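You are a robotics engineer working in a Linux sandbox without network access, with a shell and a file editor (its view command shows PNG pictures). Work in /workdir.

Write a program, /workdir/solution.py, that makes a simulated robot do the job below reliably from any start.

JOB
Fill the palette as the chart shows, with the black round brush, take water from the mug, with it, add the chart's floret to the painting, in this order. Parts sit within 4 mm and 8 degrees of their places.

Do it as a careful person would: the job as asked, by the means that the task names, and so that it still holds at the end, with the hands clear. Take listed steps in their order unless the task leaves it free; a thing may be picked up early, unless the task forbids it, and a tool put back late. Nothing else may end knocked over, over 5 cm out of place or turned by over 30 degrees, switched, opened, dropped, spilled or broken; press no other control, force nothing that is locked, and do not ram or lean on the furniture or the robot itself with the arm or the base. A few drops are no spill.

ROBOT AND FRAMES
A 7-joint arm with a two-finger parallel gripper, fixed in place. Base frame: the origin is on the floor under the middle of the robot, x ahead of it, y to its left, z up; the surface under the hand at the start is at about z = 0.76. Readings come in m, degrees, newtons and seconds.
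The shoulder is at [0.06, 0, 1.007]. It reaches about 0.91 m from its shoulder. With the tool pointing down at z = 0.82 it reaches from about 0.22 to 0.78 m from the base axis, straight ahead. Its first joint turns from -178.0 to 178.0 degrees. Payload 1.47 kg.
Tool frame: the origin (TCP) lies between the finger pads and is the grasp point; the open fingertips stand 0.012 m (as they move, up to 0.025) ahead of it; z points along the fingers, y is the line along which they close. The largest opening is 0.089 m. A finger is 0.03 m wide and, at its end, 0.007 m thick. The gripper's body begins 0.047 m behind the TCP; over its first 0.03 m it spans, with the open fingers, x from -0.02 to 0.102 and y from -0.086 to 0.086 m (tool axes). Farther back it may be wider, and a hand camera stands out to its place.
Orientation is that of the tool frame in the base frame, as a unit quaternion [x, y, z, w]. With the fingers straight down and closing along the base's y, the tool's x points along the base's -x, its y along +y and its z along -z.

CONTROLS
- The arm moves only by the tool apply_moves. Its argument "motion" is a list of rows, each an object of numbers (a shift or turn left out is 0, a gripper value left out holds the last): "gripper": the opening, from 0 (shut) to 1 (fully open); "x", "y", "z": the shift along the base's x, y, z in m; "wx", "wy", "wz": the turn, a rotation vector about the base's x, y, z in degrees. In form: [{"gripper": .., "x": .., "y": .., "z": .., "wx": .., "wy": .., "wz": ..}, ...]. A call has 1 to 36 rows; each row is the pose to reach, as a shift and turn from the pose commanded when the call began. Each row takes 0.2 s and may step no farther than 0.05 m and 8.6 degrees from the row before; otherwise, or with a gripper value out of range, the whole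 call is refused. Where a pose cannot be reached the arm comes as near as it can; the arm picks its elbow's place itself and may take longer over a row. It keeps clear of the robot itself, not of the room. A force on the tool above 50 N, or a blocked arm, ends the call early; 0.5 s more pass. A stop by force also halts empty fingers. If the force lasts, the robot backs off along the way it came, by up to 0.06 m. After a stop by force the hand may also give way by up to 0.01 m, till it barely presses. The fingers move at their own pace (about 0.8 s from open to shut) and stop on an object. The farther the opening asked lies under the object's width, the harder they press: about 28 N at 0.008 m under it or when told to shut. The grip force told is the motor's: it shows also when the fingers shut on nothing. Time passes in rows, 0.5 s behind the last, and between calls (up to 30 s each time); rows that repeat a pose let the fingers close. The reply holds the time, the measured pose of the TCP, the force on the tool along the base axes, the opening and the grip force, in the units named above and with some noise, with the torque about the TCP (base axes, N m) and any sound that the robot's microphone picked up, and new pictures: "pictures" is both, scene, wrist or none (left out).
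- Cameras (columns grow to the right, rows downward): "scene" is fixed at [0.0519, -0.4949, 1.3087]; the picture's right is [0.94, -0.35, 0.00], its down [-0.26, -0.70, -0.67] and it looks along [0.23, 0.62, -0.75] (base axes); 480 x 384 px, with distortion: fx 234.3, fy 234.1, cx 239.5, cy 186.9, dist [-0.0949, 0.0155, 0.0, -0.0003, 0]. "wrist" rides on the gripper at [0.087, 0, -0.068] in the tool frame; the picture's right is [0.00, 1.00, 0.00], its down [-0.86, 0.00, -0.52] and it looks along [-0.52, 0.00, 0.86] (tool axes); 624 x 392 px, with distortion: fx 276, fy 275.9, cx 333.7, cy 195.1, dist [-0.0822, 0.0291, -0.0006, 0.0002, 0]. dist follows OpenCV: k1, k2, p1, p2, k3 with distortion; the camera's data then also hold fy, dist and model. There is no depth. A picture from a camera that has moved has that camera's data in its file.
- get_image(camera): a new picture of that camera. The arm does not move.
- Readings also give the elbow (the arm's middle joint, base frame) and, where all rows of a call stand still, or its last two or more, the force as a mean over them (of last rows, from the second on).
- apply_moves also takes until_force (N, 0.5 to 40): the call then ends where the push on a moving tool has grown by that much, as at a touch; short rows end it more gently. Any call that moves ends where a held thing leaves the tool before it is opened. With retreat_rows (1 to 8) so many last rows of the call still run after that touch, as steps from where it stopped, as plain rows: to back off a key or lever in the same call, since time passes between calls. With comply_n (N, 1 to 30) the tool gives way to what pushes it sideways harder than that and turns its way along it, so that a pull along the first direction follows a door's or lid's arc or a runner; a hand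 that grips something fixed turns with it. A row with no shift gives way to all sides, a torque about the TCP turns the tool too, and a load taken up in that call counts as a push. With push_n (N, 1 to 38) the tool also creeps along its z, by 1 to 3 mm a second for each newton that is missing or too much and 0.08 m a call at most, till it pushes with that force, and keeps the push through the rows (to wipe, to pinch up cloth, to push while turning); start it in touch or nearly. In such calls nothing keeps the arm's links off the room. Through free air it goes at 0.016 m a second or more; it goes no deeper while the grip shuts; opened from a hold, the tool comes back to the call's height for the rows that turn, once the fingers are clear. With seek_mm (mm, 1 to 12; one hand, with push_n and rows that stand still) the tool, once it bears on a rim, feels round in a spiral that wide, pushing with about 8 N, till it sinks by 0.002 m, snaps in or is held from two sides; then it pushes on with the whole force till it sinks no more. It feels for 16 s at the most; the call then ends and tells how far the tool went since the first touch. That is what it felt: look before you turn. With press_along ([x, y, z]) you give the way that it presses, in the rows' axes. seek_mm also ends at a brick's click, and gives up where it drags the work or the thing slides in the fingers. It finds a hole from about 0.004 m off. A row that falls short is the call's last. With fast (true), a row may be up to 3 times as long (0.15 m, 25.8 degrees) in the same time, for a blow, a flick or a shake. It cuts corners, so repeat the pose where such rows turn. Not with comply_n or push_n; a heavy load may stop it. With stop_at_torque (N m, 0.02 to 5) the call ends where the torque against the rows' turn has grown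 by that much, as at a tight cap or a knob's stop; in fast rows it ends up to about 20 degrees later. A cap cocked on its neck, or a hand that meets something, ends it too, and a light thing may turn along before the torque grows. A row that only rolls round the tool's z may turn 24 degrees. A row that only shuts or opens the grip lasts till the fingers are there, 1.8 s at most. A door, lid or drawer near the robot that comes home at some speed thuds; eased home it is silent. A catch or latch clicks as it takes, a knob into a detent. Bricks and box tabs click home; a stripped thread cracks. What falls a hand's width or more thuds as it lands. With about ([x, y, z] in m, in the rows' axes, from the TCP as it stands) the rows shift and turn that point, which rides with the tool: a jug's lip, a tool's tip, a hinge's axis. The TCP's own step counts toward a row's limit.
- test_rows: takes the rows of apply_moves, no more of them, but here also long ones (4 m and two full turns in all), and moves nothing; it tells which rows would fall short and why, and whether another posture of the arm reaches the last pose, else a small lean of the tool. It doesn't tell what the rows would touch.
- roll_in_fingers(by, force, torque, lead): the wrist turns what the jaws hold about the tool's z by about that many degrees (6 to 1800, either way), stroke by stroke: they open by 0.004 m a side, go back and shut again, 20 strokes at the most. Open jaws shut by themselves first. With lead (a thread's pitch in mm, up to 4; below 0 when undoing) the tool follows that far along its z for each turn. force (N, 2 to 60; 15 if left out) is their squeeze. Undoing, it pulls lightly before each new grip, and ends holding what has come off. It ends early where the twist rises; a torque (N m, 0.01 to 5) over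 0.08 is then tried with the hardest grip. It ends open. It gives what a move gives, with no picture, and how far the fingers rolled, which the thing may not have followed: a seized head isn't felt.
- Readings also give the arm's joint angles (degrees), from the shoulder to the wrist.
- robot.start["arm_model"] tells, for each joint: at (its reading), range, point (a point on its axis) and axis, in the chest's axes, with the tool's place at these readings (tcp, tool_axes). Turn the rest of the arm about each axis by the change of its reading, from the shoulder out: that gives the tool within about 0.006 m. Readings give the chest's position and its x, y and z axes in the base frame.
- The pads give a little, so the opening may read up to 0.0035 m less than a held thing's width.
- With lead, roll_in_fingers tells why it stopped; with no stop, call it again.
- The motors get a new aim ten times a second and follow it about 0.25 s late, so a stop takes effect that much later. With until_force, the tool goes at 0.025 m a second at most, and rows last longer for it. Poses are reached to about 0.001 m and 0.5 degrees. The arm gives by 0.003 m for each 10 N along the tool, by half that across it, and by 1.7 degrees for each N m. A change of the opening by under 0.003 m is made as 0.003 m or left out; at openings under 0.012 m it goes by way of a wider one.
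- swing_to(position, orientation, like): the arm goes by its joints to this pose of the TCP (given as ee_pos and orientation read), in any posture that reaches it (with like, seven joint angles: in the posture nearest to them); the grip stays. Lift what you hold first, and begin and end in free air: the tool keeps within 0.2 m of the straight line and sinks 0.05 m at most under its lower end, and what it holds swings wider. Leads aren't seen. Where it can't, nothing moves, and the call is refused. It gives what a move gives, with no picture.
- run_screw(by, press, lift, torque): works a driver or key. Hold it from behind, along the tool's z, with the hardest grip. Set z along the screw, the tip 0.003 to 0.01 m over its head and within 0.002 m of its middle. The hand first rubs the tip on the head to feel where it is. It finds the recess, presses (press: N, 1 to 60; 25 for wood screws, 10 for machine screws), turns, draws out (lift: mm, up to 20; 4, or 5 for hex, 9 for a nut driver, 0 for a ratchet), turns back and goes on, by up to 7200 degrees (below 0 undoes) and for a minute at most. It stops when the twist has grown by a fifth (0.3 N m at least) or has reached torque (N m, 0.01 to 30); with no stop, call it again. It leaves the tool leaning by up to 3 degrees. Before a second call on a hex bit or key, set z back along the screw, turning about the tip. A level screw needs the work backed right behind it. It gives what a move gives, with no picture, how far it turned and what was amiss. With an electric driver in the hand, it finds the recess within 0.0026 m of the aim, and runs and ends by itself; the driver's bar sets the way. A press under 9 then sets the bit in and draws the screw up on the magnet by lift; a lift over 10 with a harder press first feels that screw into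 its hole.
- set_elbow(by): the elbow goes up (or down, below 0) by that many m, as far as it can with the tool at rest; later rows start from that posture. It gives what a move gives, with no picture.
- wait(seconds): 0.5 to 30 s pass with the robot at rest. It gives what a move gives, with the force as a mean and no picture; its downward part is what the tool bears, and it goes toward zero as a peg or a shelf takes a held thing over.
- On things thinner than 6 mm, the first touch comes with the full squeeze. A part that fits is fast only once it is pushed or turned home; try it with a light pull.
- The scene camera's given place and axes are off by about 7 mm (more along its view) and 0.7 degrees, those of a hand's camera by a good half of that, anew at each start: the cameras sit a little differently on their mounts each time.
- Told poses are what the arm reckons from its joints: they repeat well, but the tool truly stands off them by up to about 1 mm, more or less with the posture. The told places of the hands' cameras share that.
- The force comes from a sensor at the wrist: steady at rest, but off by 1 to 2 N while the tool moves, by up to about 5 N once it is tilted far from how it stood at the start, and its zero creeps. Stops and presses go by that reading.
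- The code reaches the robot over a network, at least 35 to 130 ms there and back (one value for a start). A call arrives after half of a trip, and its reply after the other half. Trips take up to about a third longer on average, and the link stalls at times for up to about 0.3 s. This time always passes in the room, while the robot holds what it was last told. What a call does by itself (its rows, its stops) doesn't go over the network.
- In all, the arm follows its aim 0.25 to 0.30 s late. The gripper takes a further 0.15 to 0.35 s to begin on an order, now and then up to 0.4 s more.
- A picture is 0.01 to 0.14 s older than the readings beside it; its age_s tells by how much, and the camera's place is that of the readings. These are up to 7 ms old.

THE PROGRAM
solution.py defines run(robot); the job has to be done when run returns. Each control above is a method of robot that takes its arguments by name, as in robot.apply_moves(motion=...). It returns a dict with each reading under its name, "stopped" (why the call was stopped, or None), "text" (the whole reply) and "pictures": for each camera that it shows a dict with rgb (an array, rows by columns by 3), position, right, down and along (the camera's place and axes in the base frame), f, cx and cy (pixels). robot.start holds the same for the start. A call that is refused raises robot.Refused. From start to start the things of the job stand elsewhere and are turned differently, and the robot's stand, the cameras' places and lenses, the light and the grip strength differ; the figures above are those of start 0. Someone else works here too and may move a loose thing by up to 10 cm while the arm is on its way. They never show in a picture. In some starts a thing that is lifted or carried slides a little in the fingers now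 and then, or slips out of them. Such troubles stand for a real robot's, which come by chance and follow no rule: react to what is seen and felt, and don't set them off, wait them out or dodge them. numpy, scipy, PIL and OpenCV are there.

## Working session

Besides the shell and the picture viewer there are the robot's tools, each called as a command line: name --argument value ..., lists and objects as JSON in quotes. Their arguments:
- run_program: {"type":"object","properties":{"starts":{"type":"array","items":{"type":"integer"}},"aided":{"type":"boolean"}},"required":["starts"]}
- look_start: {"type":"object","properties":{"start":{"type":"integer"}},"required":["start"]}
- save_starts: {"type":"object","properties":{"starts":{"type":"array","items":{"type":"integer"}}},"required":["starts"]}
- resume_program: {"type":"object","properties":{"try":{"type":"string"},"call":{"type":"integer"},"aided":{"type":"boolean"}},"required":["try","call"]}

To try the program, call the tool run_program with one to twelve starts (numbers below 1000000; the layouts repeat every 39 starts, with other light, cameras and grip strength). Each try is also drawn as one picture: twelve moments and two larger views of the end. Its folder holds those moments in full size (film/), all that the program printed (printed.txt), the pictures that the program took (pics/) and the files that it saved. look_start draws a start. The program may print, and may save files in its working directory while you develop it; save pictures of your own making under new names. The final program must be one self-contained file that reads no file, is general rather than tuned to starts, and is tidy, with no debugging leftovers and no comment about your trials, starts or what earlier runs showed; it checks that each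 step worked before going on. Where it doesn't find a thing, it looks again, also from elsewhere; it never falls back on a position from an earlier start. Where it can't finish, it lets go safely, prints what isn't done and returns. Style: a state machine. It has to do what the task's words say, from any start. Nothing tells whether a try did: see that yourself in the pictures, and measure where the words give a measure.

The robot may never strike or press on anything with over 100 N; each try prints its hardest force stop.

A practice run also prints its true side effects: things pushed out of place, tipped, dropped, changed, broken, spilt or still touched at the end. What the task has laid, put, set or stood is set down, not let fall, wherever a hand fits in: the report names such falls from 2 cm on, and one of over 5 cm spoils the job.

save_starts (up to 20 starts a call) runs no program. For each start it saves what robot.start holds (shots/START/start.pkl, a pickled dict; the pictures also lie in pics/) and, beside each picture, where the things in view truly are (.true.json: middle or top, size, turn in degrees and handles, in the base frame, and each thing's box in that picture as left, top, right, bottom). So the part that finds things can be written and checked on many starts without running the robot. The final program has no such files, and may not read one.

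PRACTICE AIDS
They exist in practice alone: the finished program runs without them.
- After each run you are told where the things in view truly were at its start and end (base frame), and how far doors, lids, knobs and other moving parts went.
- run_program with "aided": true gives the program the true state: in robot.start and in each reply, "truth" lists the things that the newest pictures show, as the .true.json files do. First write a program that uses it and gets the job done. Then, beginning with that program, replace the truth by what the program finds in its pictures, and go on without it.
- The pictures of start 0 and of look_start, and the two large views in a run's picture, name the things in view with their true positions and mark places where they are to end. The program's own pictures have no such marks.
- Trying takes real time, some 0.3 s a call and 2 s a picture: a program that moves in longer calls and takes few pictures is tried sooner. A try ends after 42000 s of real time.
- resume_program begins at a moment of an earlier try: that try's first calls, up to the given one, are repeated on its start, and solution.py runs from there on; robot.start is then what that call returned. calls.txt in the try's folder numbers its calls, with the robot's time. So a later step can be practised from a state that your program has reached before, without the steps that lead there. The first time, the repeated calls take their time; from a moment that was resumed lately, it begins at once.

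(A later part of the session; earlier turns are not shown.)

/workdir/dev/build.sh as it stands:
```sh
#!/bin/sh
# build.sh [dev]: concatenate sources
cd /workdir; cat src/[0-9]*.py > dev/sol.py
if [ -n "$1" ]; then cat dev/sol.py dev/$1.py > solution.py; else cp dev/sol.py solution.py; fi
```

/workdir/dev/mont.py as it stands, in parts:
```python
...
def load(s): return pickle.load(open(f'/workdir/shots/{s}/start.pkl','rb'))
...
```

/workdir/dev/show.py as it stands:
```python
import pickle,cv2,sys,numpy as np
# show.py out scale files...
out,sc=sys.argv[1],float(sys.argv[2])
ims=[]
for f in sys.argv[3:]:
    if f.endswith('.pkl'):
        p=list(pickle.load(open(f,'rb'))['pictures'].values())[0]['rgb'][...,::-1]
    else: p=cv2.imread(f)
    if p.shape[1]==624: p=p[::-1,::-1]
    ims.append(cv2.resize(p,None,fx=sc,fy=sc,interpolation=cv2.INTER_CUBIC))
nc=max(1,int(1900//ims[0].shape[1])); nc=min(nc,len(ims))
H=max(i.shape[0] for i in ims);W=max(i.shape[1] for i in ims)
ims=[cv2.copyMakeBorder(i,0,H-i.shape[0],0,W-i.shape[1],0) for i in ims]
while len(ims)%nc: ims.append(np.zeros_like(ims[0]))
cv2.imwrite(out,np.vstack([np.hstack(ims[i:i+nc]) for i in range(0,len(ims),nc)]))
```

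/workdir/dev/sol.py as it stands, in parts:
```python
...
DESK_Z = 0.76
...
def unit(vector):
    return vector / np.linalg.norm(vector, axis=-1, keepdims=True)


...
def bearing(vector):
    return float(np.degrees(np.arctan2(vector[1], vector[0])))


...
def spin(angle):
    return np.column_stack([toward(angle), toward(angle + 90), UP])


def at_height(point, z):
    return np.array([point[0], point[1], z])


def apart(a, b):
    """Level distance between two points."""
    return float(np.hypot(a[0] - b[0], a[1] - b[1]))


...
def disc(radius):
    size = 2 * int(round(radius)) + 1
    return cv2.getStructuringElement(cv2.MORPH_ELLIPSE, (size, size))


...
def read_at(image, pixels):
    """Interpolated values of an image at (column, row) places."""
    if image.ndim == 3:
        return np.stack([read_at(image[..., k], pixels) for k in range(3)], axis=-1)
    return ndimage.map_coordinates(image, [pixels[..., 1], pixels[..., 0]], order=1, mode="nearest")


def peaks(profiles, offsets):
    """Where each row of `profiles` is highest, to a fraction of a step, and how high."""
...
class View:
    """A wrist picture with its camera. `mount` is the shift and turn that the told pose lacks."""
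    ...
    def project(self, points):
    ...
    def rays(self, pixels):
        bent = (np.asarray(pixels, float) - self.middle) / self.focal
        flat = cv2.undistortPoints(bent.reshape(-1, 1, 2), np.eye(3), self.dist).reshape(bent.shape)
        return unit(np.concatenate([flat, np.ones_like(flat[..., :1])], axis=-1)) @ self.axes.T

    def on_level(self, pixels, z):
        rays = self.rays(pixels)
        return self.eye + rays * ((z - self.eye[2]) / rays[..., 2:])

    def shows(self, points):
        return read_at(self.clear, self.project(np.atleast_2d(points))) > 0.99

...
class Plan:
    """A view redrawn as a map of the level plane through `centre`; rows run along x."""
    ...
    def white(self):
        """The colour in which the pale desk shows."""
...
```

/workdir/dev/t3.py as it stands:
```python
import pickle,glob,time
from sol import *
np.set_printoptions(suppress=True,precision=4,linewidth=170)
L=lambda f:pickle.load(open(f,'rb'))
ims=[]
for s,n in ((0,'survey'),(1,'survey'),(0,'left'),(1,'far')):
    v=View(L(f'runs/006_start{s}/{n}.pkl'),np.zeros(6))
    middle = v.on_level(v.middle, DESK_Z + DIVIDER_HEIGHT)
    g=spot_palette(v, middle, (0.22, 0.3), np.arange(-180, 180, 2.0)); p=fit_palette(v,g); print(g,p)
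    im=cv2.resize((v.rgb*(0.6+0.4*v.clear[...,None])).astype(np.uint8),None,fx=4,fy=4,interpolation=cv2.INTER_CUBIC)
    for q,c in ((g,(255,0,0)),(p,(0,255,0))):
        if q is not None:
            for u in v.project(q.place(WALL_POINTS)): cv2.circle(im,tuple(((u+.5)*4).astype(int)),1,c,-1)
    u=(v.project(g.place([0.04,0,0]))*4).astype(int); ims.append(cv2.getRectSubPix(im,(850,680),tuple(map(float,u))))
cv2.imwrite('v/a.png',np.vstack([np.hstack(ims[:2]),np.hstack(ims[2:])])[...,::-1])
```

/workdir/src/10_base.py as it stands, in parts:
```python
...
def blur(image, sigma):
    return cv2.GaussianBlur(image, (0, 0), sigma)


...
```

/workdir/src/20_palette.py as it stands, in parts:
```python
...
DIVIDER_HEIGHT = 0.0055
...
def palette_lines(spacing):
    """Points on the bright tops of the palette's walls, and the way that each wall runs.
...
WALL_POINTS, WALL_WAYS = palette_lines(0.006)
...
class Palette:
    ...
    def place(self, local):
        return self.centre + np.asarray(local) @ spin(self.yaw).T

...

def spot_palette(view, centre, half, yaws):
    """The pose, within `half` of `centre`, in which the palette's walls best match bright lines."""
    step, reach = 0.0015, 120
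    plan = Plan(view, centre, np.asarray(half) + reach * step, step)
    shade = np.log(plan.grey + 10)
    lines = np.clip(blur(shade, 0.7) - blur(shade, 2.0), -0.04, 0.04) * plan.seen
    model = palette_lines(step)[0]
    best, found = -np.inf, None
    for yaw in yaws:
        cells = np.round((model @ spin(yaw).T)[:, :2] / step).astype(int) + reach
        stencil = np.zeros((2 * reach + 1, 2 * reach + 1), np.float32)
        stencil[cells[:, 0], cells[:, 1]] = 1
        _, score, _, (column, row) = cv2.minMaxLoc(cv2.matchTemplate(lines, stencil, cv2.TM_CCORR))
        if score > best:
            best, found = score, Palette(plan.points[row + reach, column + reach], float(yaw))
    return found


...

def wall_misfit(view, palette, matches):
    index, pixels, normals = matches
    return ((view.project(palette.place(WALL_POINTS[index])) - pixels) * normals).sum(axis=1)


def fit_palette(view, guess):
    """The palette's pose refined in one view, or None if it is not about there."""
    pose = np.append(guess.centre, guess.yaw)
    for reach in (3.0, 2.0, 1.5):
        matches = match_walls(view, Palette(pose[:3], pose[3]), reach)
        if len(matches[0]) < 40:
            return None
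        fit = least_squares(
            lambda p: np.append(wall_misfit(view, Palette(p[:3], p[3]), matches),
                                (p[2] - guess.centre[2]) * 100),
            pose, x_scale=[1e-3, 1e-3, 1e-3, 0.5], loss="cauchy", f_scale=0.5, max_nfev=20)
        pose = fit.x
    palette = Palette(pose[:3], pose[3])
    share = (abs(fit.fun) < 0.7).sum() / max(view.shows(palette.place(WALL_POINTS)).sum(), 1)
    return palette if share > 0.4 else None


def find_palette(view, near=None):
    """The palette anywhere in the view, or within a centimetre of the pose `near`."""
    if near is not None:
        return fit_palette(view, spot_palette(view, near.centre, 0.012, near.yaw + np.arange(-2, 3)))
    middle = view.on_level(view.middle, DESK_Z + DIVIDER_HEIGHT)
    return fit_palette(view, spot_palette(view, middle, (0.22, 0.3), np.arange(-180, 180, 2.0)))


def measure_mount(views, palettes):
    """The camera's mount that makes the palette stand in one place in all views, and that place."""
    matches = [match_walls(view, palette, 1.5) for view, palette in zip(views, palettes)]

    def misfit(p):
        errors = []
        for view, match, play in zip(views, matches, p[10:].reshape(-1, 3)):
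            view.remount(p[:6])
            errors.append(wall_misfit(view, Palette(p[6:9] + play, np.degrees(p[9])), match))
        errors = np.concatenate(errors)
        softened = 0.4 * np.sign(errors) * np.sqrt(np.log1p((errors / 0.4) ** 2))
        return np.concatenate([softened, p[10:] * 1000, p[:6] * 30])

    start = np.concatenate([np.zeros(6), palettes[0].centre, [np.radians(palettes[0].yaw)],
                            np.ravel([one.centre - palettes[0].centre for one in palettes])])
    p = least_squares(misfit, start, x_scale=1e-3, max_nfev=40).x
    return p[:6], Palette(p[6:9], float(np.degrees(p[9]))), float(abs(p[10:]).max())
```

View /workdir/v/a.png

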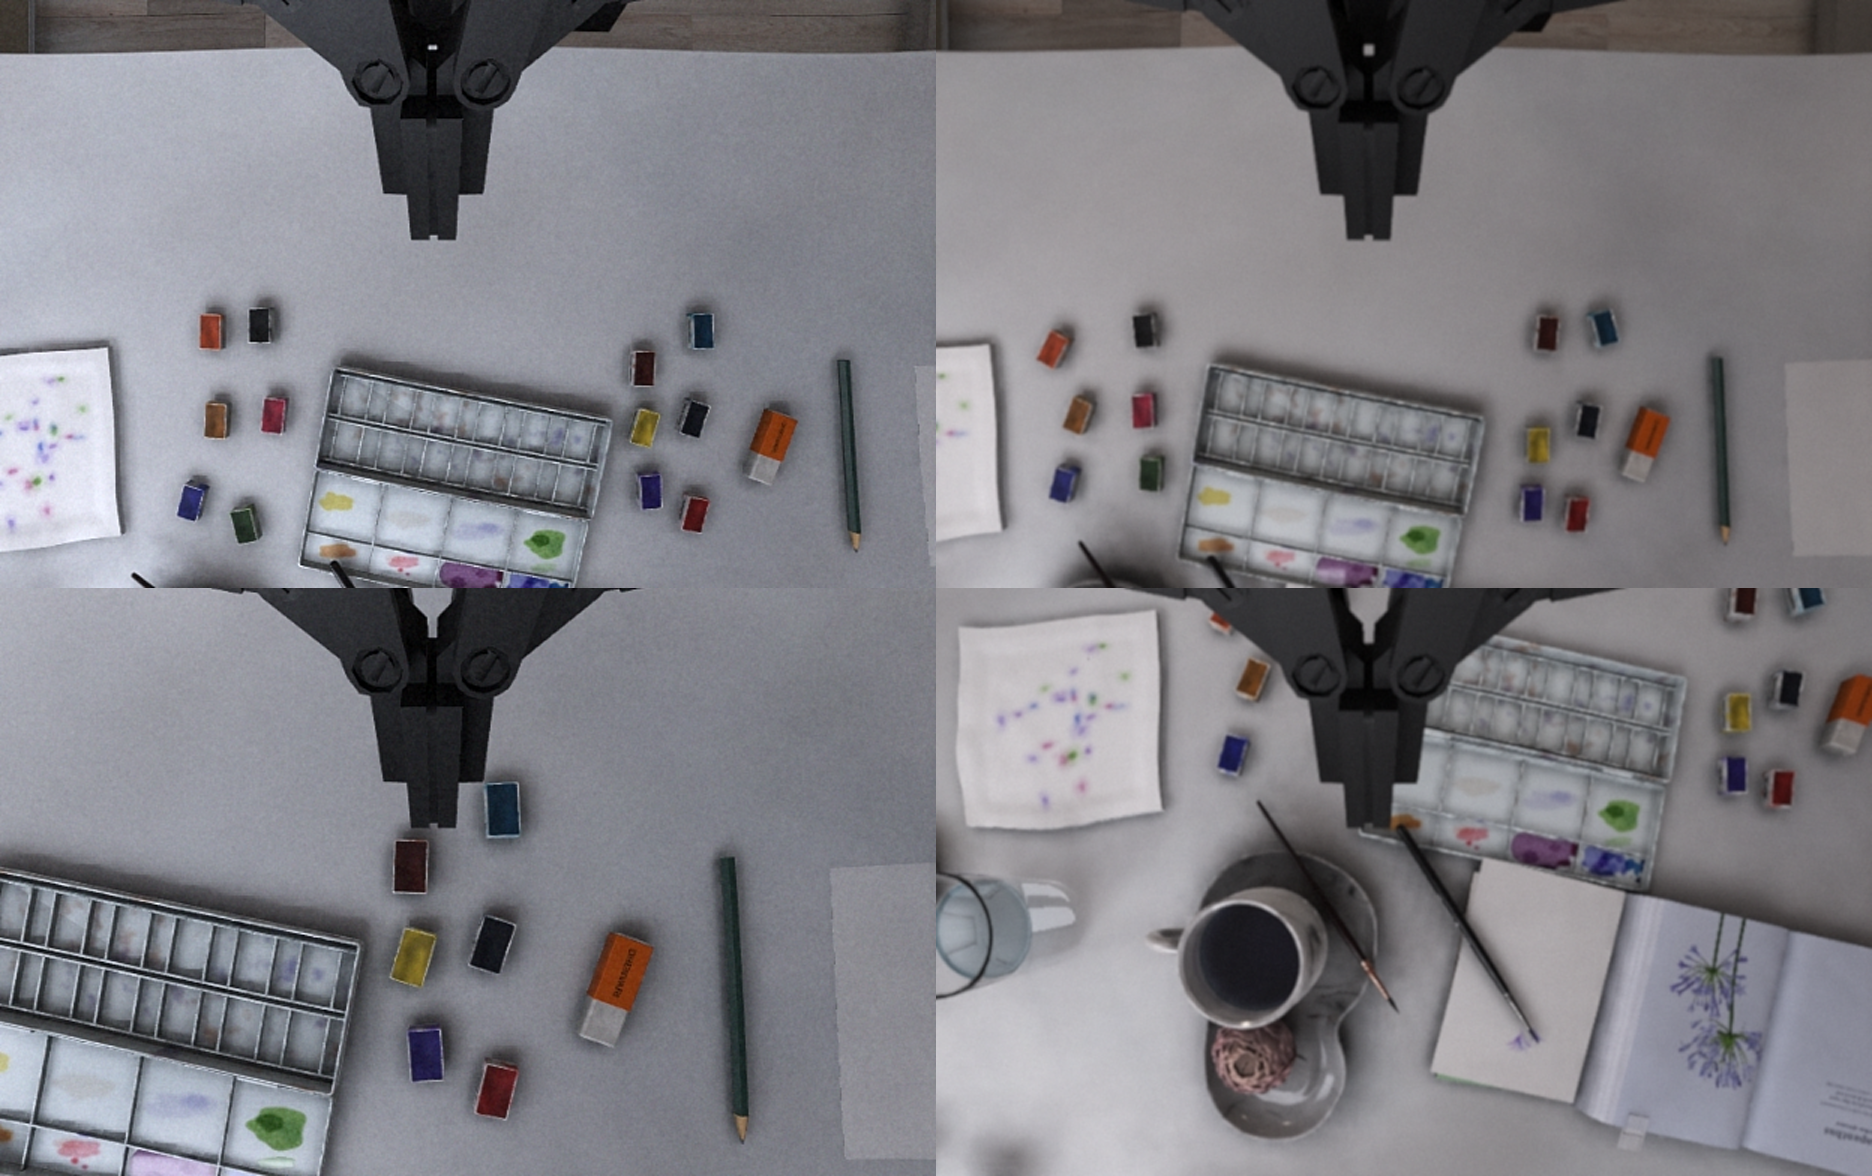

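```bash
cd /workdir && python3 - <<'E'
import re
s=open('src/20_palette.py').read()
s=s.replace('''walls best match bright lines."""''','''walls best match dark lines.

    From afar a wall shows by the shade along its foot, and only from near by its bright top.
    """''')
s=s.replace("np.clip(blur(shade, 0.7) - blur(shade, 2.0), -0.04, 0.04)","np.clip(blur(shade, 4.0) - blur(shade, 1.4), -0.08, 0.08)")
open('src/20_palette.py','w').write(s)
E
sh dev/build.sh; python3 dev/t3.py
```

```text
Palette(centre=array([0.5715, 0.0589, 0.7655]), yaw=-12.0) Palette(centre=array([0.572 , 0.0548, 0.7692]), yaw=np.float64(-10.911285314457354))
Palette(centre=array([0.5707, 0.0043, 0.7655]), yaw=-12.0) Palette(centre=array([ 0.5723, -0.0002,  0.7659]), yaw=np.float64(-11.006007835881883))
Palette(centre=array([0.5702, 0.0573, 0.7655]), yaw=-12.0) None
Palette(centre=array([0.8379, 0.0917, 0.7655]), yaw=76.0) None
```

View /workdir/v/a.png

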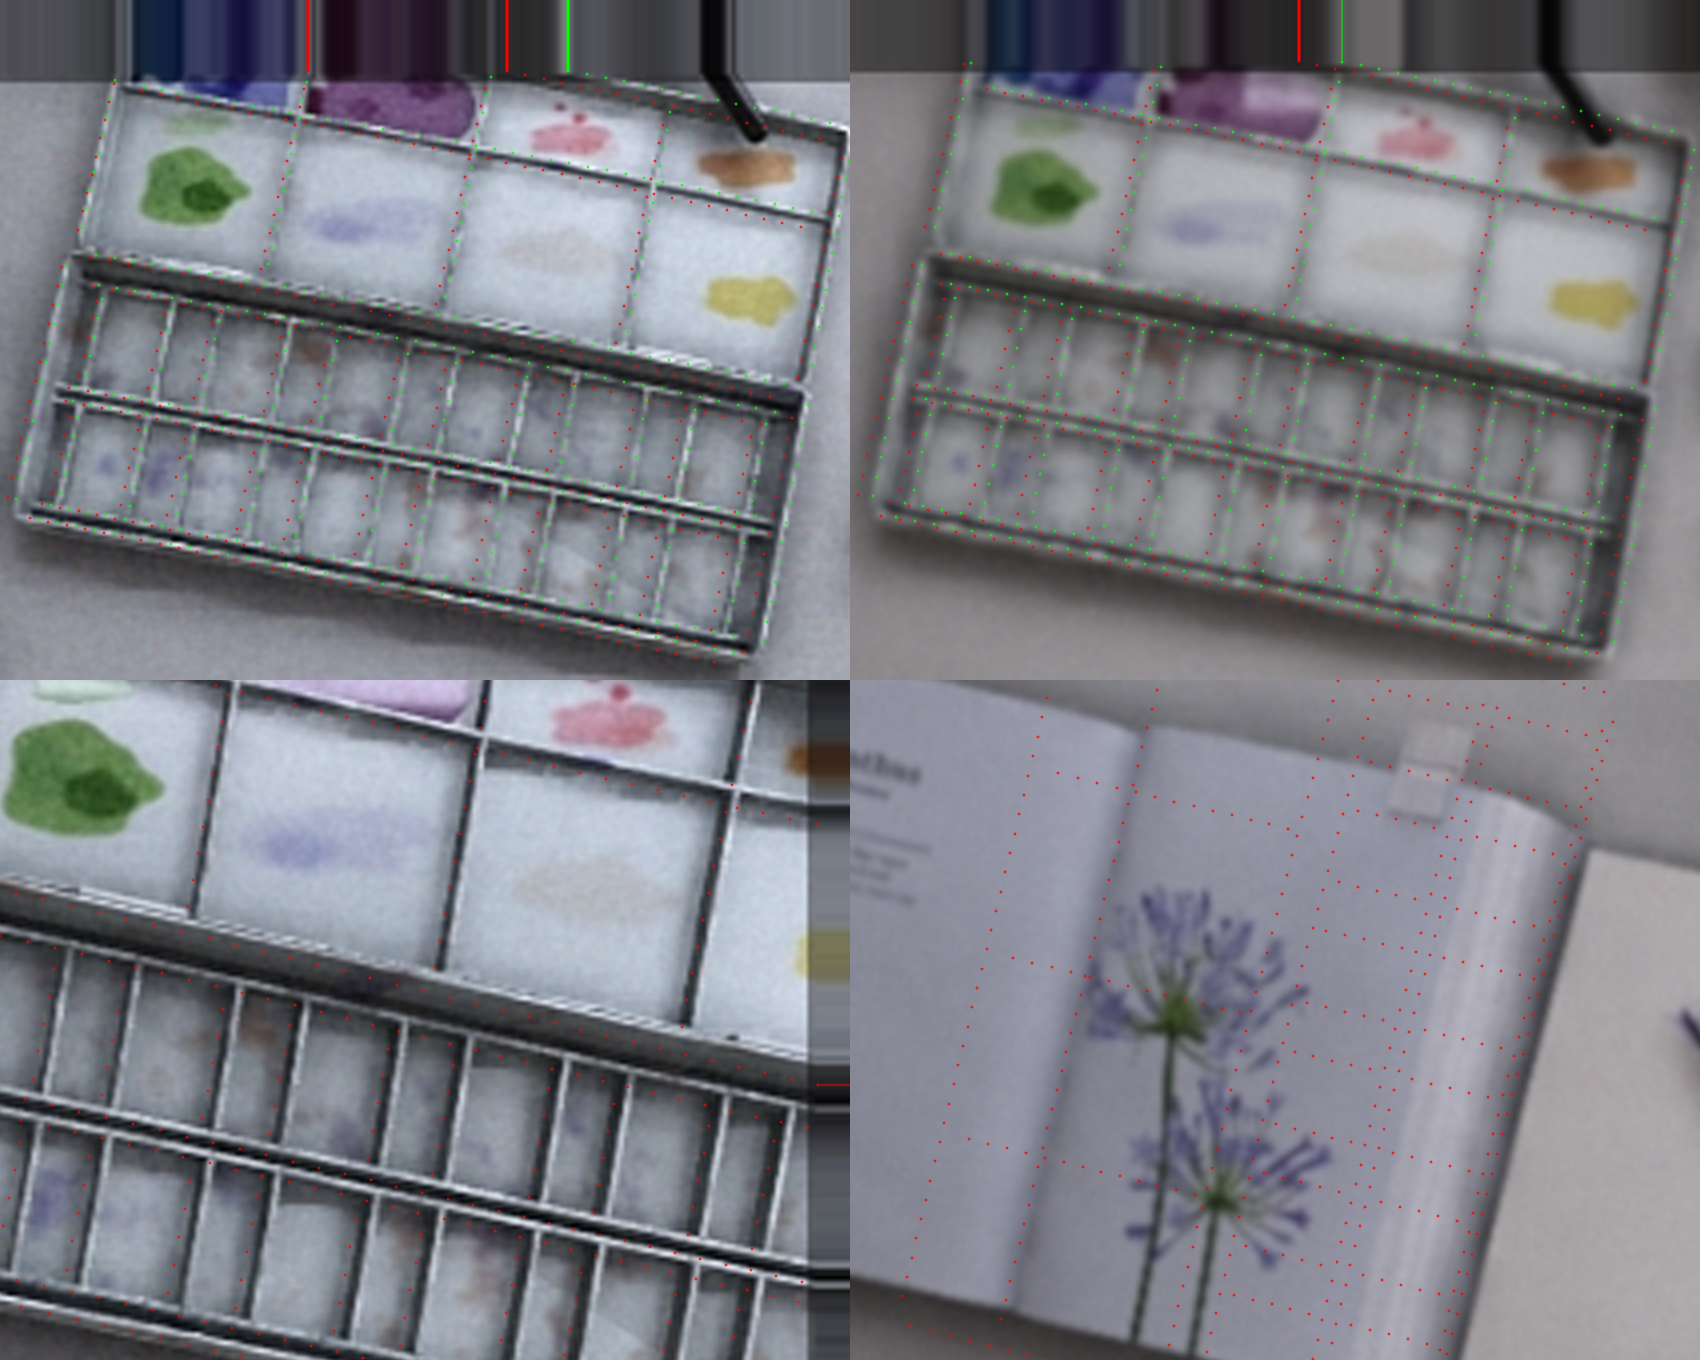

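```bash
cd /workdir && python3 - <<'E'
s=open('src/20_palette.py').read()
a=s.index('def spot_palette'); b=s.index('def wall_misfit')
s=s[:a]+'''def spot_palette(view):
    """The few poses in which the palette's walls best match the dark lines of a view.

    From afar a wall shows by the shade along its foot rather than by its bright top.
    """
    step, reach = 0.002, 90
    middle = view.on_level(view.middle, DESK_Z + DIVIDER_HEIGHT)
    plan = Plan(view, middle, np.array([0.22, 0.3]) + reach * step, step)
    shade = np.log(plan.grey + 10)
    lines = np.clip(blur(shade, 3.0) - blur(shade, 1.0), -0.08, 0.08) * plan.seen
    model = palette_lines(step)[0]
    found = []
    for yaw in np.arange(-180, 180, 2.0):
        cells = np.round((model @ spin(yaw).T)[:, :2] / step).astype(int) + reach
        stencil = np.zeros((2 * reach + 1, 2 * reach + 1), np.float32)
        stencil[cells[:, 0], cells[:, 1]] = 1
        _, score, _, (column, row) = cv2.minMaxLoc(cv2.matchTemplate(lines, stencil, cv2.TM_CCORR))
        found.append((score, Palette(plan.points[row + reach, column + reach], float(yaw))))
    return [palette for _, palette in sorted(found, key=lambda entry: -entry[0])[:12]]


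def ridges(view, pixels, normals, offsets):
    """How much each place along each normal looks like a thin bright line."""
    shade = np.log(blur(view.grey, 0.8) + 10)
    left, top, right = (read_at(shade, pixels[:, None] + normals[:, None] * (offsets + side)[..., None])
                        for side in (-2, 0, 2))
    return top - np.maximum(left, right) / 2 - (left + right) / 4


def wall_normals(view, palette):
    """Each wall point's pixel, the wall's normal there, and whether the point is in view."""
    points = palette.place(WALL_POINTS)
    pixels = view.project(points)
    ways = unit(view.project(palette.place(WALL_POINTS + 1e-4 * WALL_WAYS)) - pixels + 1e-12)
    return pixels, ways[:, ::-1] * [-1, 1], view.shows(points)


def snap_palette(view, guess):
    """The pose within a centimetre and a few degrees of `guess` with most walls on bright lines."""
    step = 0.0003
    pixels, normals, shown = wall_normals(view, guess)
    across = WALL_WAYS[:, [1, 0, 2]]
    gain = ((view.project(guess.place(WALL_POINTS + step * across)) - pixels) * normals).sum(axis=1)
    table = np.clip(ridges(view, pixels, normals, gain[:, None] * np.arange(-70, 71)), -0.02, 0.08)
    table *= shown[:, None]
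    lever = np.cross(WALL_POINTS, across)[:, 2] / step
    shifts = np.arange(-35, 36)
    found = []
    for turn in np.arange(-3, 3.01, 0.25):
        cells = 70 + np.round(lever * np.radians(turn)).astype(int)[:, None] + shifts
        scores = across[:, :2].T @ np.take_along_axis(table, cells, axis=1)
        shift = np.append(shifts[scores.argmax(axis=1)] * step, 0)
        found.append((scores.max(axis=1).sum(), Palette(guess.place(shift), guess.yaw + turn)))
    return max(found, key=lambda entry: entry[0])[1]


def match_walls(view, palette, reach):
    """For wall points with a bright line within `reach` pixels: index, that pixel, its normal."""
    pixels, normals, shown = wall_normals(view, palette)
    offsets = np.arange(-reach, reach + 0.01, 0.5)
    shift, height = peaks(ridges(view, pixels, normals, offsets), offsets)
    good = np.flatnonzero((height > 0.02) & (abs(shift) < reach - 0.25) & shown)
    return good, (pixels + normals * shift[:, None])[good], normals[good]


'''+s[b:]
a=s.index('def fit_palette'); b=s.index('def measure_mount')
s=s[:a]+'''def fit_palette(view, guess):
    """The palette's pose refined in one view, and the share of its walls that bear it out."""
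    guess = snap_palette(view, guess)
    pose = np.append(guess.centre, guess.yaw)
    for reach in (3.0, 2.0, 1.5):
        matches = match_walls(view, Palette(pose[:3], pose[3]), reach)
        if len(matches[0]) < 40:
            return guess, 0.0
        fit = least_squares(
            lambda p: np.append(wall_misfit(view, Palette(p[:3], p[3]), matches),
                                (p[2] - guess.centre[2]) * 100),
            pose, x_scale=[1e-3, 1e-3, 1e-3, 0.5], loss="cauchy", f_scale=0.5, max_nfev=20)
        pose = fit.x
    palette = Palette(pose[:3], float(pose[3]))
    return palette, (abs(fit.fun) < 0.7).sum() / max(view.shows(palette.place(WALL_POINTS)).sum(), 100)


def find_palette(view, near=None):
    """The palette about at the pose `near`, or anywhere in the view; None if it does not show."""
    fits = [fit_palette(view, guess) for guess in ([near] if near else spot_palette(view))]
    palette, share = max(fits, key=lambda fit: fit[1])
    return palette if share > 0.4 else None


'''+s[b:]
open('src/20_palette.py','w').write(s)
E
sh dev/build.sh; cat > dev/t4.py <<'E'
import pickle,glob,time
from sol import *
np.set_printoptions(suppress=True,precision=4,linewidth=170)
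L=lambda f:pickle.load(open(f,'rb'))
for d in sorted(glob.glob('runs/006_start*')):
    msg=d[9:]
    p0=None
    for n in ('survey','left','right','far','chartfar'):
        v=View(L(f'{d}/{n}.pkl'),np.zeros(6)); t=time.time()
        fits=[fit_palette(v,g) for g in spot_palette(v)]
        if p0 is None: p0=max(fits,key=lambda f:f[1])[0]
        g=[s for p,s in fits if apart(p.centre,p0.centre)<0.012 and abs(p.yaw-p0.yaw)<2]
        b=[s for p,s in fits if not(apart(p.centre,p0.centre)<0.012 and abs(p.yaw-p0.yaw)<2)]
        msg+=f' | {max(g,default=0):.2f} {max(b,default=0):.2f} {fit_palette(v,p0)[1]:.2f}'
    print(msg,p0,round(time.time()-t,1))
E
python3 dev/t4.py; python3 dev/t2.py
```

```text
start0 | 0.78 0.59 0.78 | 0.85 0.64 0.84 | 0.96 0.85 0.96 | 0.68 0.75 0.68 | 0.75 0.81 0.74 Palette(centre=array([0.572 , 0.0548, 0.7693]), yaw=-10.910217396343162) 0.7
start1 | 0.62 0.48 0.62 | 0.88 0.66 0.88 | 0.85 0.69 0.85 | 0.47 0.51 0.47 | 0.56 0.55 0.55 Palette(centre=array([ 0.5723, -0.0003,  0.7659]), yaw=-10.999223210213076) 0.7
start13 | 0.68 0.60 0.68 | 0.91 0.70 0.91 | 0.84 0.67 0.84 | 0.59 0.67 0.59 | 0.00 0.89 0.52 Palette(centre=array([0.5255, 0.0436, 0.7678]), yaw=-11.050732423178646) 0.7
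start17 | 0.69 0.57 0.68 | 0.90 0.66 0.90 | 0.92 0.81 0.92 | 0.64 0.70 0.64 | 0.72 0.89 0.72 Palette(centre=array([0.5224, 0.1548, 0.77  ]), yaw=-10.707173506723652) 0.7
start2 | 0.64 0.54 0.64 | 0.92 0.66 0.92 | 0.86 0.70 0.86 | 0.52 0.56 0.52 | 0.75 0.89 0.75 Palette(centre=array([0.5218, 0.151 , 0.7662]), yaw=-11.26231276938988) 0.7
start29 | 0.73 0.60 0.72 | 0.87 0.66 0.87 | 0.94 0.83 0.94 | 0.59 0.66 0.59 | 0.74 0.87 0.74 Palette(centre=array([0.5262, 0.0072, 0.768 ]), yaw=-10.829364503164841) 0.7
start36 | 0.71 0.58 0.69 | 0.82 0.71 0.82 | 0.89 0.81 0.89 | 0.65 0.68 0.64 | 0.74 0.85 0.74 Palette(centre=array([0.5761, 0.1549, 0.7715]), yaw=-10.251357113832842) 0.7
start4 | 0.76 0.59 0.75 | 0.91 0.66 0.91 | 0.91 0.77 0.91 | 0.66 0.73 0.66 | 0.72 0.74 0.72 Palette(centre=array([0.5782, 0.0047, 0.7705]), yaw=-10.404596031338334) 0.7
start5 | 0.71 0.60 0.71 | 0.86 0.75 0.86 | 0.93 0.83 0.93 | 0.54 0.55 0.53 | 0.76 0.90 0.76 Palette(centre=array([0.525 , 0.056 , 0.7723]), yaw=-10.831065007491286) 0.7
start6 | 0.72 0.59 0.72 | 0.86 0.77 0.86 | 0.93 0.72 0.93 | 0.58 0.64 0.58 | 0.74 0.89 0.74 Palette(centre=array([0.5262, 0.0513, 0.7624]), yaw=-10.921917776036226) 0.7
start7 | 0.74 0.63 0.74 | 0.88 0.77 0.88 | 0.91 0.77 0.90 | 0.63 0.70 0.63 | 0.76 0.93 0.76 Palette(centre=array([0.5215, 0.0541, 0.7693]), yaw=-10.640642989276822) 0.7
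start8 | 0.77 0.62 0.77 | 0.88 0.65 0.88 | 0.94 0.78 0.94 | 0.58 0.64 0.58 | 0.75 0.86 0.75 Palette(centre=array([ 0.5255, -0.0457,  0.7635]), yaw=-10.839684246465731) 0.7
start0 5 [-0.3  0.8 -0.7] [570.9  53.  769.2] -10.79 0.49  | 10 [3.9 1.  2.2] [13.8  8. ] | 4 [3.5 0.7 0.7] [13.9  8.3] | 5 [3.2 0.7 0.7] [13.9  8.3] 0.7 0.6 0.2
FP Pan(centre=array([0.645, 0.206, 0.76 ]), yaw=np.float64(-4.246595500540707), colour=array([0.565, 0.175, 0.177], dtype=float32), half=array([0.013, 0.008]))
FP Pan(centre=array([0.482, 0.228, 0.76 ]), yaw=np.float64(15.664257663845262), colour=array([0.147, 0.26 , 0.347], dtype=float32), half=array([0.013, 0.008]))
FP Pan(centre=array([0.563, 0.214, 0.76 ]), yaw=np.float64(-9.467697945860834), colour=array([0.149, 0.158, 0.186], dtype=float32), half=array([0.013, 0.008]))
FP Pan(centre=array([0.635, 0.167, 0.76 ]), yaw=np.float64(0.4753624731978334), colour=array([0.234, 0.2  , 0.465], dtype=float32), half=array([0.013, 0.008]))Traceback (most recent call last):
  File "/workdir/dev/t2.py", line 23, in <module>
    E=np.array(E); msg+=f' | {len(E)} {abs(E[:,:3]).max(0).round(1)} {E[:,3:].mean(0).round(1)}'
                                           ~^^^^^^
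IndexError: too many indices for array: array is 1-dimensional, but 2 were indexed
```

```bash
cd /workdir
python3 dev/show.py v/a.png 1.5 runs/006_start0/chartfar.pkl runs/006_start1/chart.pkl runs/006_start0/brush.pkl runs/006_start2/mug.pkl
```

```text
(no output)
```

View /workdir/v/a.png

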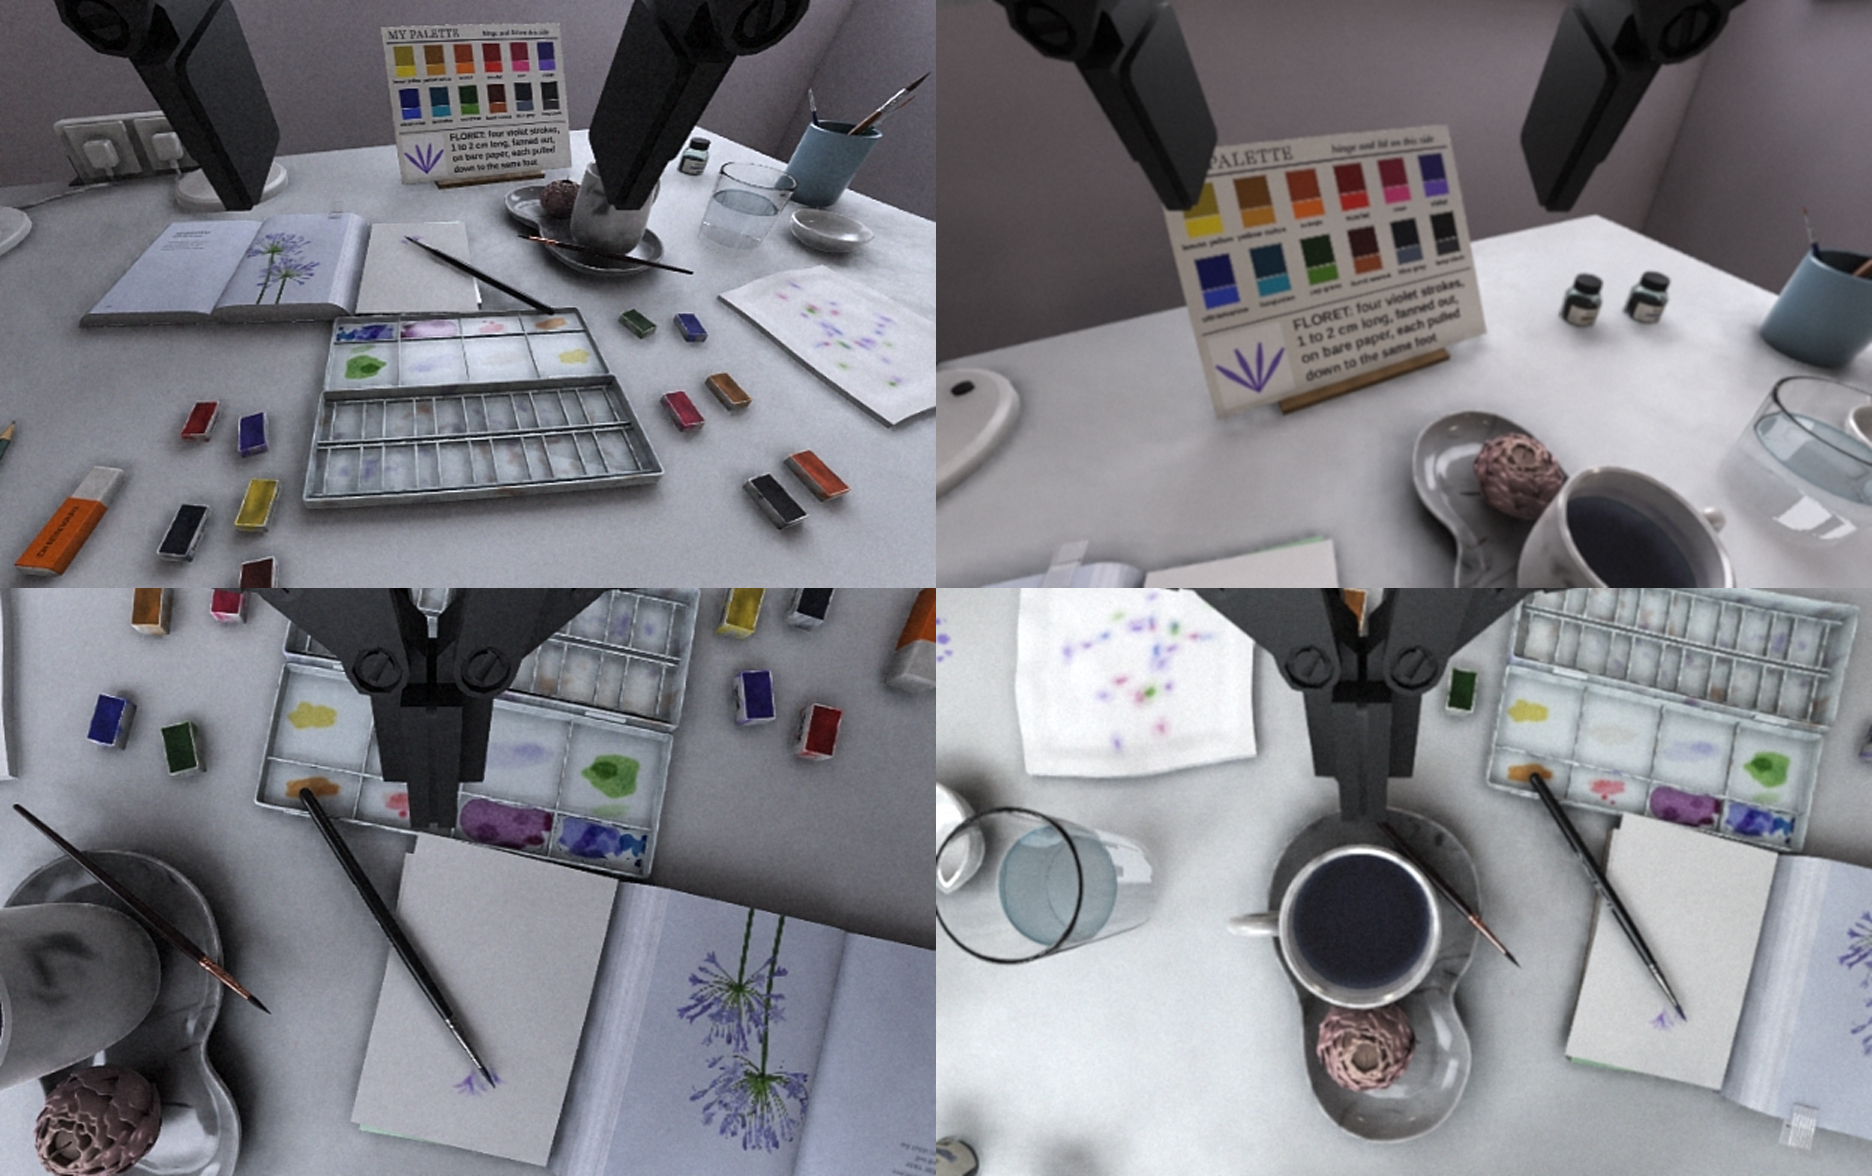

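```bash
cd /workdir && cat > src/40_chart.py <<'E'
# ---------------------------------------------------------------- the chart

def swatch_rows(spots):
    """Each run of six evenly spaced spots, as their indices from left to right."""
    rows = []
    for first in spots:
        for last in spots:
            pitch = (last - first) / 5
            if pitch[0] > 2 * abs(pitch[1]):
                gaps = np.linalg.norm(first + np.arange(6)[:, None, None] * pitch - spots, axis=2)
                if gaps.min(axis=1).max() < 0.3 * pitch[0]:
                    rows.append(gaps.argmin(axis=1))
    return rows


def read_chart(view):
    """The deep tone and the tint of each of the twelve swatches, in reading order, or None."""
    soft = blur(view.rgb, 1.0)
    card = blur(cv2.morphologyEx(blur(soft, 1.0), cv2.MORPH_CLOSE, disc(14)), 4.0)
    tone = soft / (card + 1)
    painted = cv2.morphologyEx((tone.min(axis=2) < 0.65).astype(np.uint8), cv2.MORPH_OPEN, disc(3))
    _, _, stats, pixels = cv2.connectedComponentsWithStats(painted)
    width, height, area = stats[:, 2:].T
    pixels = pixels[(area > 80) & (area < 2000) & (area > 0.5 * width * height) & (height > width)]
    if len(pixels) < 12:
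        return None
    ahead = view.rays(pixels) @ spin(bearing(view.axes[:, 2]))
    spots = -ahead[:, 1:] / np.maximum(ahead[:, :1], 0.05)
    rows = swatch_rows(spots)
    for upper in rows:
        for lower in rows:
            drop = (spots[lower] - spots[upper]) / (np.ptp(spots[upper, 0]) / 5)
            if abs(drop - [0, 1.45]).max() < 0.55:
                down = np.tile(pixels[lower] - pixels[upper], (2, 1))
                middles = pixels[np.concatenate([upper, lower])]
                tone = blur(tone, 0.04 * np.linalg.norm(down[0]))
                return read_at(tone, middles - 0.16 * down), read_at(tone, middles + 0.23 * down)
    return None


def colour_features(colours):
    """Colours as points whose distances tell paints apart: mostly by hue, a little by depth."""
    logs = np.log(np.asarray(colours) + 0.05)
    return logs - 0.6 * logs.mean(axis=-1, keepdims=True)


def pair_colours(wanted, seen):
    """The best pairing of wanted with seen colours, as index pairs."""
    gaps = colour_features(wanted)[:, None] - colour_features(seen)
    return list(zip(*linear_sum_assignment((gaps ** 2).sum(axis=2))))


def violet_swatch(tints):
    """Violet holds more red than green, and more blue than red."""
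    red, green, blue = np.log(tints).T
    return int(np.minimum(red - green, blue - red).argmax())


E
cat > src/45_mug.py <<'E'
# ---------------------------------------------------------------- the mug

MUG_HEIGHT = 0.099  # of its rim over the desk
MUG_RADIUS = 0.043
WATER_HEIGHT = 0.073


def find_mug(view, desk_z):
    """The middle of the mug's dark, round water, or None."""
    plan = Plan(view, at_height(view.eye, desk_z + WATER_HEIGHT), 0.25, 0.0015)
    tone = blur(plan.grey, 1.0) / plan.white().mean()
    for limit in (0.3, 0.38, 0.24, 0.46):
        dark = cv2.morphologyEx(((tone < limit) & plan.seen).astype(np.uint8), cv2.MORPH_OPEN,
                                disc(0.015 / plan.step))
        count, labels = cv2.connectedComponents(dark)
        for label in range(1, count):
            points = plan.points[labels == label]
            (x, y), radius = cv2.minEnclosingCircle((points[:, :2] * 1000).astype(np.float32))
            filled = len(points) * (plan.step * 1000) ** 2 / (np.pi * radius ** 2)
            if 27 < radius < 42 and filled > 0.7:
                return np.array([x / 1000, y / 1000, points[0, 2]])
    return None


E
sh dev/build.sh; cat > dev/t5.py <<'E'
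import pickle,glob,time
from sol import *
np.set_printoptions(suppress=True,precision=3,linewidth=170)
L=lambda f:pickle.load(open(f,'rb'))
A=[]
for d in sorted(glob.glob('runs/006_start*')):
    msg=d[9:]
    for n in ('chartfar','chart'):
        c=read_chart(View(L(f'{d}/{n}.pkl'),np.zeros(6)))
        msg+=f' {None if c is None else violet_swatch(c[1])}'
        if c is not None:A.append(np.hstack(c))
    for n in ('far','mug','brush','survey'):
        r=L(f'{d}/{n}.pkl'); m=find_mug(View(r,np.zeros(6)),0.76)
        if n=='far': T=np.array([t['centre'] for t in r['truth'] if 'mug' in t['name']][0])
        msg+=f' {None if m is None else ((m-T)[:2]*1e3).round()}'
    print(msg,T)
A=np.array(A); print(np.hstack([A.mean(0),A.std(0)]))
E
python3 dev/t5.py
```

```text
start0 5 None [-1. 12.] [-5. 16.] None None [ 0.786 -0.195  0.812]
start1 5 None [ 2. 10.] [ 1. 12.] None None [ 0.765 -0.218  0.812]
start13 5 None [6. 3.] [2. 7.] [-39.  76.] None [ 0.759 -0.162  0.812]
start17 5 None [-4. 10.] [-6. 15.] None None [ 0.728 -0.12   0.812]
start2 5 None [-3. 10.] [-4. 14.] [-36.  86.] None [ 0.723 -0.088  0.812]
start29 5 None [ 3. 15.] [ 1. 19.] [40. 90.] [-75.  90.] [ 0.709 -0.274  0.812]
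start36 5 None [ 5. 12.] [ 0. 16.] [35. 82.] None [ 0.786 -0.091  0.812]
start4 5 None [ 7. 11.] [ 3. 16.] [-32.  83.] None [ 0.784 -0.229  0.812]
start5 5 None [ 5. 13.] [ 2. 18.] [43. 64.] [-79.  54.] [ 0.711 -0.168  0.812]
start6 5 None [ 7. 10.] [ 6. 13.] [-19.  96.] None [ 0.717 -0.208  0.812]
start7 5 None [ 1. 13.] [-2. 16.] [-41.  84.] None [ 0.749 -0.166  0.812]
start8 None None [ 4. 15.] [ 3. 16.] [7. 7.] None [ 0.768 -0.259  0.812]
[[0.689 0.608 0.214 1.028 0.971 0.238 0.005 0.007 0.009 0.004 0.004 0.013]
 [0.54  0.357 0.192 0.895 0.631 0.263 0.005 0.006 0.011 0.006 0.005 0.011]
 [0.651 0.292 0.197 1.013 0.521 0.231 0.006 0.01  0.012 0.005 0.011 0.015]
 [0.502 0.173 0.18  0.925 0.269 0.259 0.006 0.012 0.013 0.007 0.012 0.013]
 [0.56  0.194 0.27  0.968 0.361 0.629 0.005 0.012 0.01  0.004 0.021 0.009]
 [0.218 0.196 0.445 0.515 0.4   0.892 0.013 0.016 0.012 0.009 0.015 0.006]
 [0.148 0.159 0.481 0.284 0.367 0.93  0.008 0.008 0.01  0.008 0.005 0.006]
 [0.146 0.256 0.359 0.234 0.647 0.8   0.008 0.009 0.007 0.012 0.004 0.005]
 [0.151 0.228 0.15  0.4   0.614 0.254 0.009 0.009 0.011 0.013 0.006 0.018]
 [0.275 0.161 0.163 0.691 0.378 0.272 0.009 0.012 0.012 0.005 0.008 0.011]
 [0.162 0.173 0.202 0.39  0.439 0.537 0.011 0.011 0.012 0.011 0.011 0.01 ]
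 [0.165 0.168 0.176 0.293 0.295 0.318 0.015 0.015 0.016 0.015 0.015 0.013]]
```

View /workdir/start0/pics/000_scene.png

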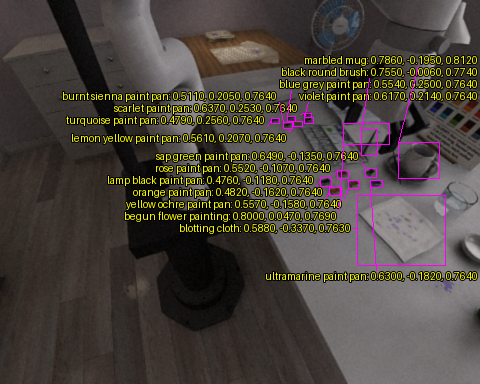

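```bash
cd /workdir && python3 - <<'E'
import pickle,cv2,numpy as np
L=lambda f:pickle.load(open(f,'rb'))
ims=[]
for n in range(3):
    r=L(f'runs/005_start3/pan{n}.pkl'); print(r['ee_pos'],r['opening'],r['grip_force'])
    ims.append(cv2.resize(r['pictures']['wrist']['rgb'][150:350,234:434,::-1],None,fx=2.5,fy=2.5,interpolation=cv2.INTER_CUBIC))
b=[]
for s in (0,2,8):
    p=L(f'shots/{s}/start.pkl')['pictures']['scene']; print(s,{k:np.round(v,3).tolist() for k,v in p.items() if k not in('rgb','model')})
    b.append(cv2.resize(p['rgb'][:120,280:,::-1],None,fx=2.5,fy=2.5,interpolation=cv2.INTER_CUBIC))
cv2.imwrite('v/a.png',np.vstack([np.hstack(ims),np.hstack(b)]))
E
```

```text
[0.4936, 0.1749, 0.8175] 0.0888 0.1
[0.4974, 0.1773, 0.8174] 0.0888 0.0
[0.5126, 0.1747, 0.8157] 0.0888 0.0
0 {'position': [0.052, -0.495, 1.309], 'right': [0.938, -0.345, 0.0], 'down': [-0.258, -0.701, -0.665], 'along': [0.23, 0.624, -0.746], 'f': 234.3, 'cx': 239.5, 'cy': 186.9, 'fy': 234.1, 'dist': [-0.095, 0.016, 0.0, -0.0, 0.0], 'age_s': 0.039}
2 {'position': [0.053, 0.644, 1.47], 'right': [-0.916, -0.4, 0.0], 'down': [-0.224, 0.513, -0.828], 'along': [0.332, -0.759, -0.56], 'f': 247.2, 'cx': 239.5, 'cy': 186.9, 'fy': 247.0, 'dist': [-0.095, 0.016, 0.0, -0.0, 0.0], 'age_s': 0.034}
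8 {'position': [0.056, -0.498, 1.309], 'right': [0.371, -0.929, 0.0], 'down': [-0.641, -0.256, -0.723], 'along': [0.672, 0.268, -0.691], 'f': 269.3, 'cx': 239.5, 'cy': 186.9, 'fy': 269.0, 'dist': [-0.095, 0.016, 0.0, -0.0, 0.0], 'age_s': 0.071}
```

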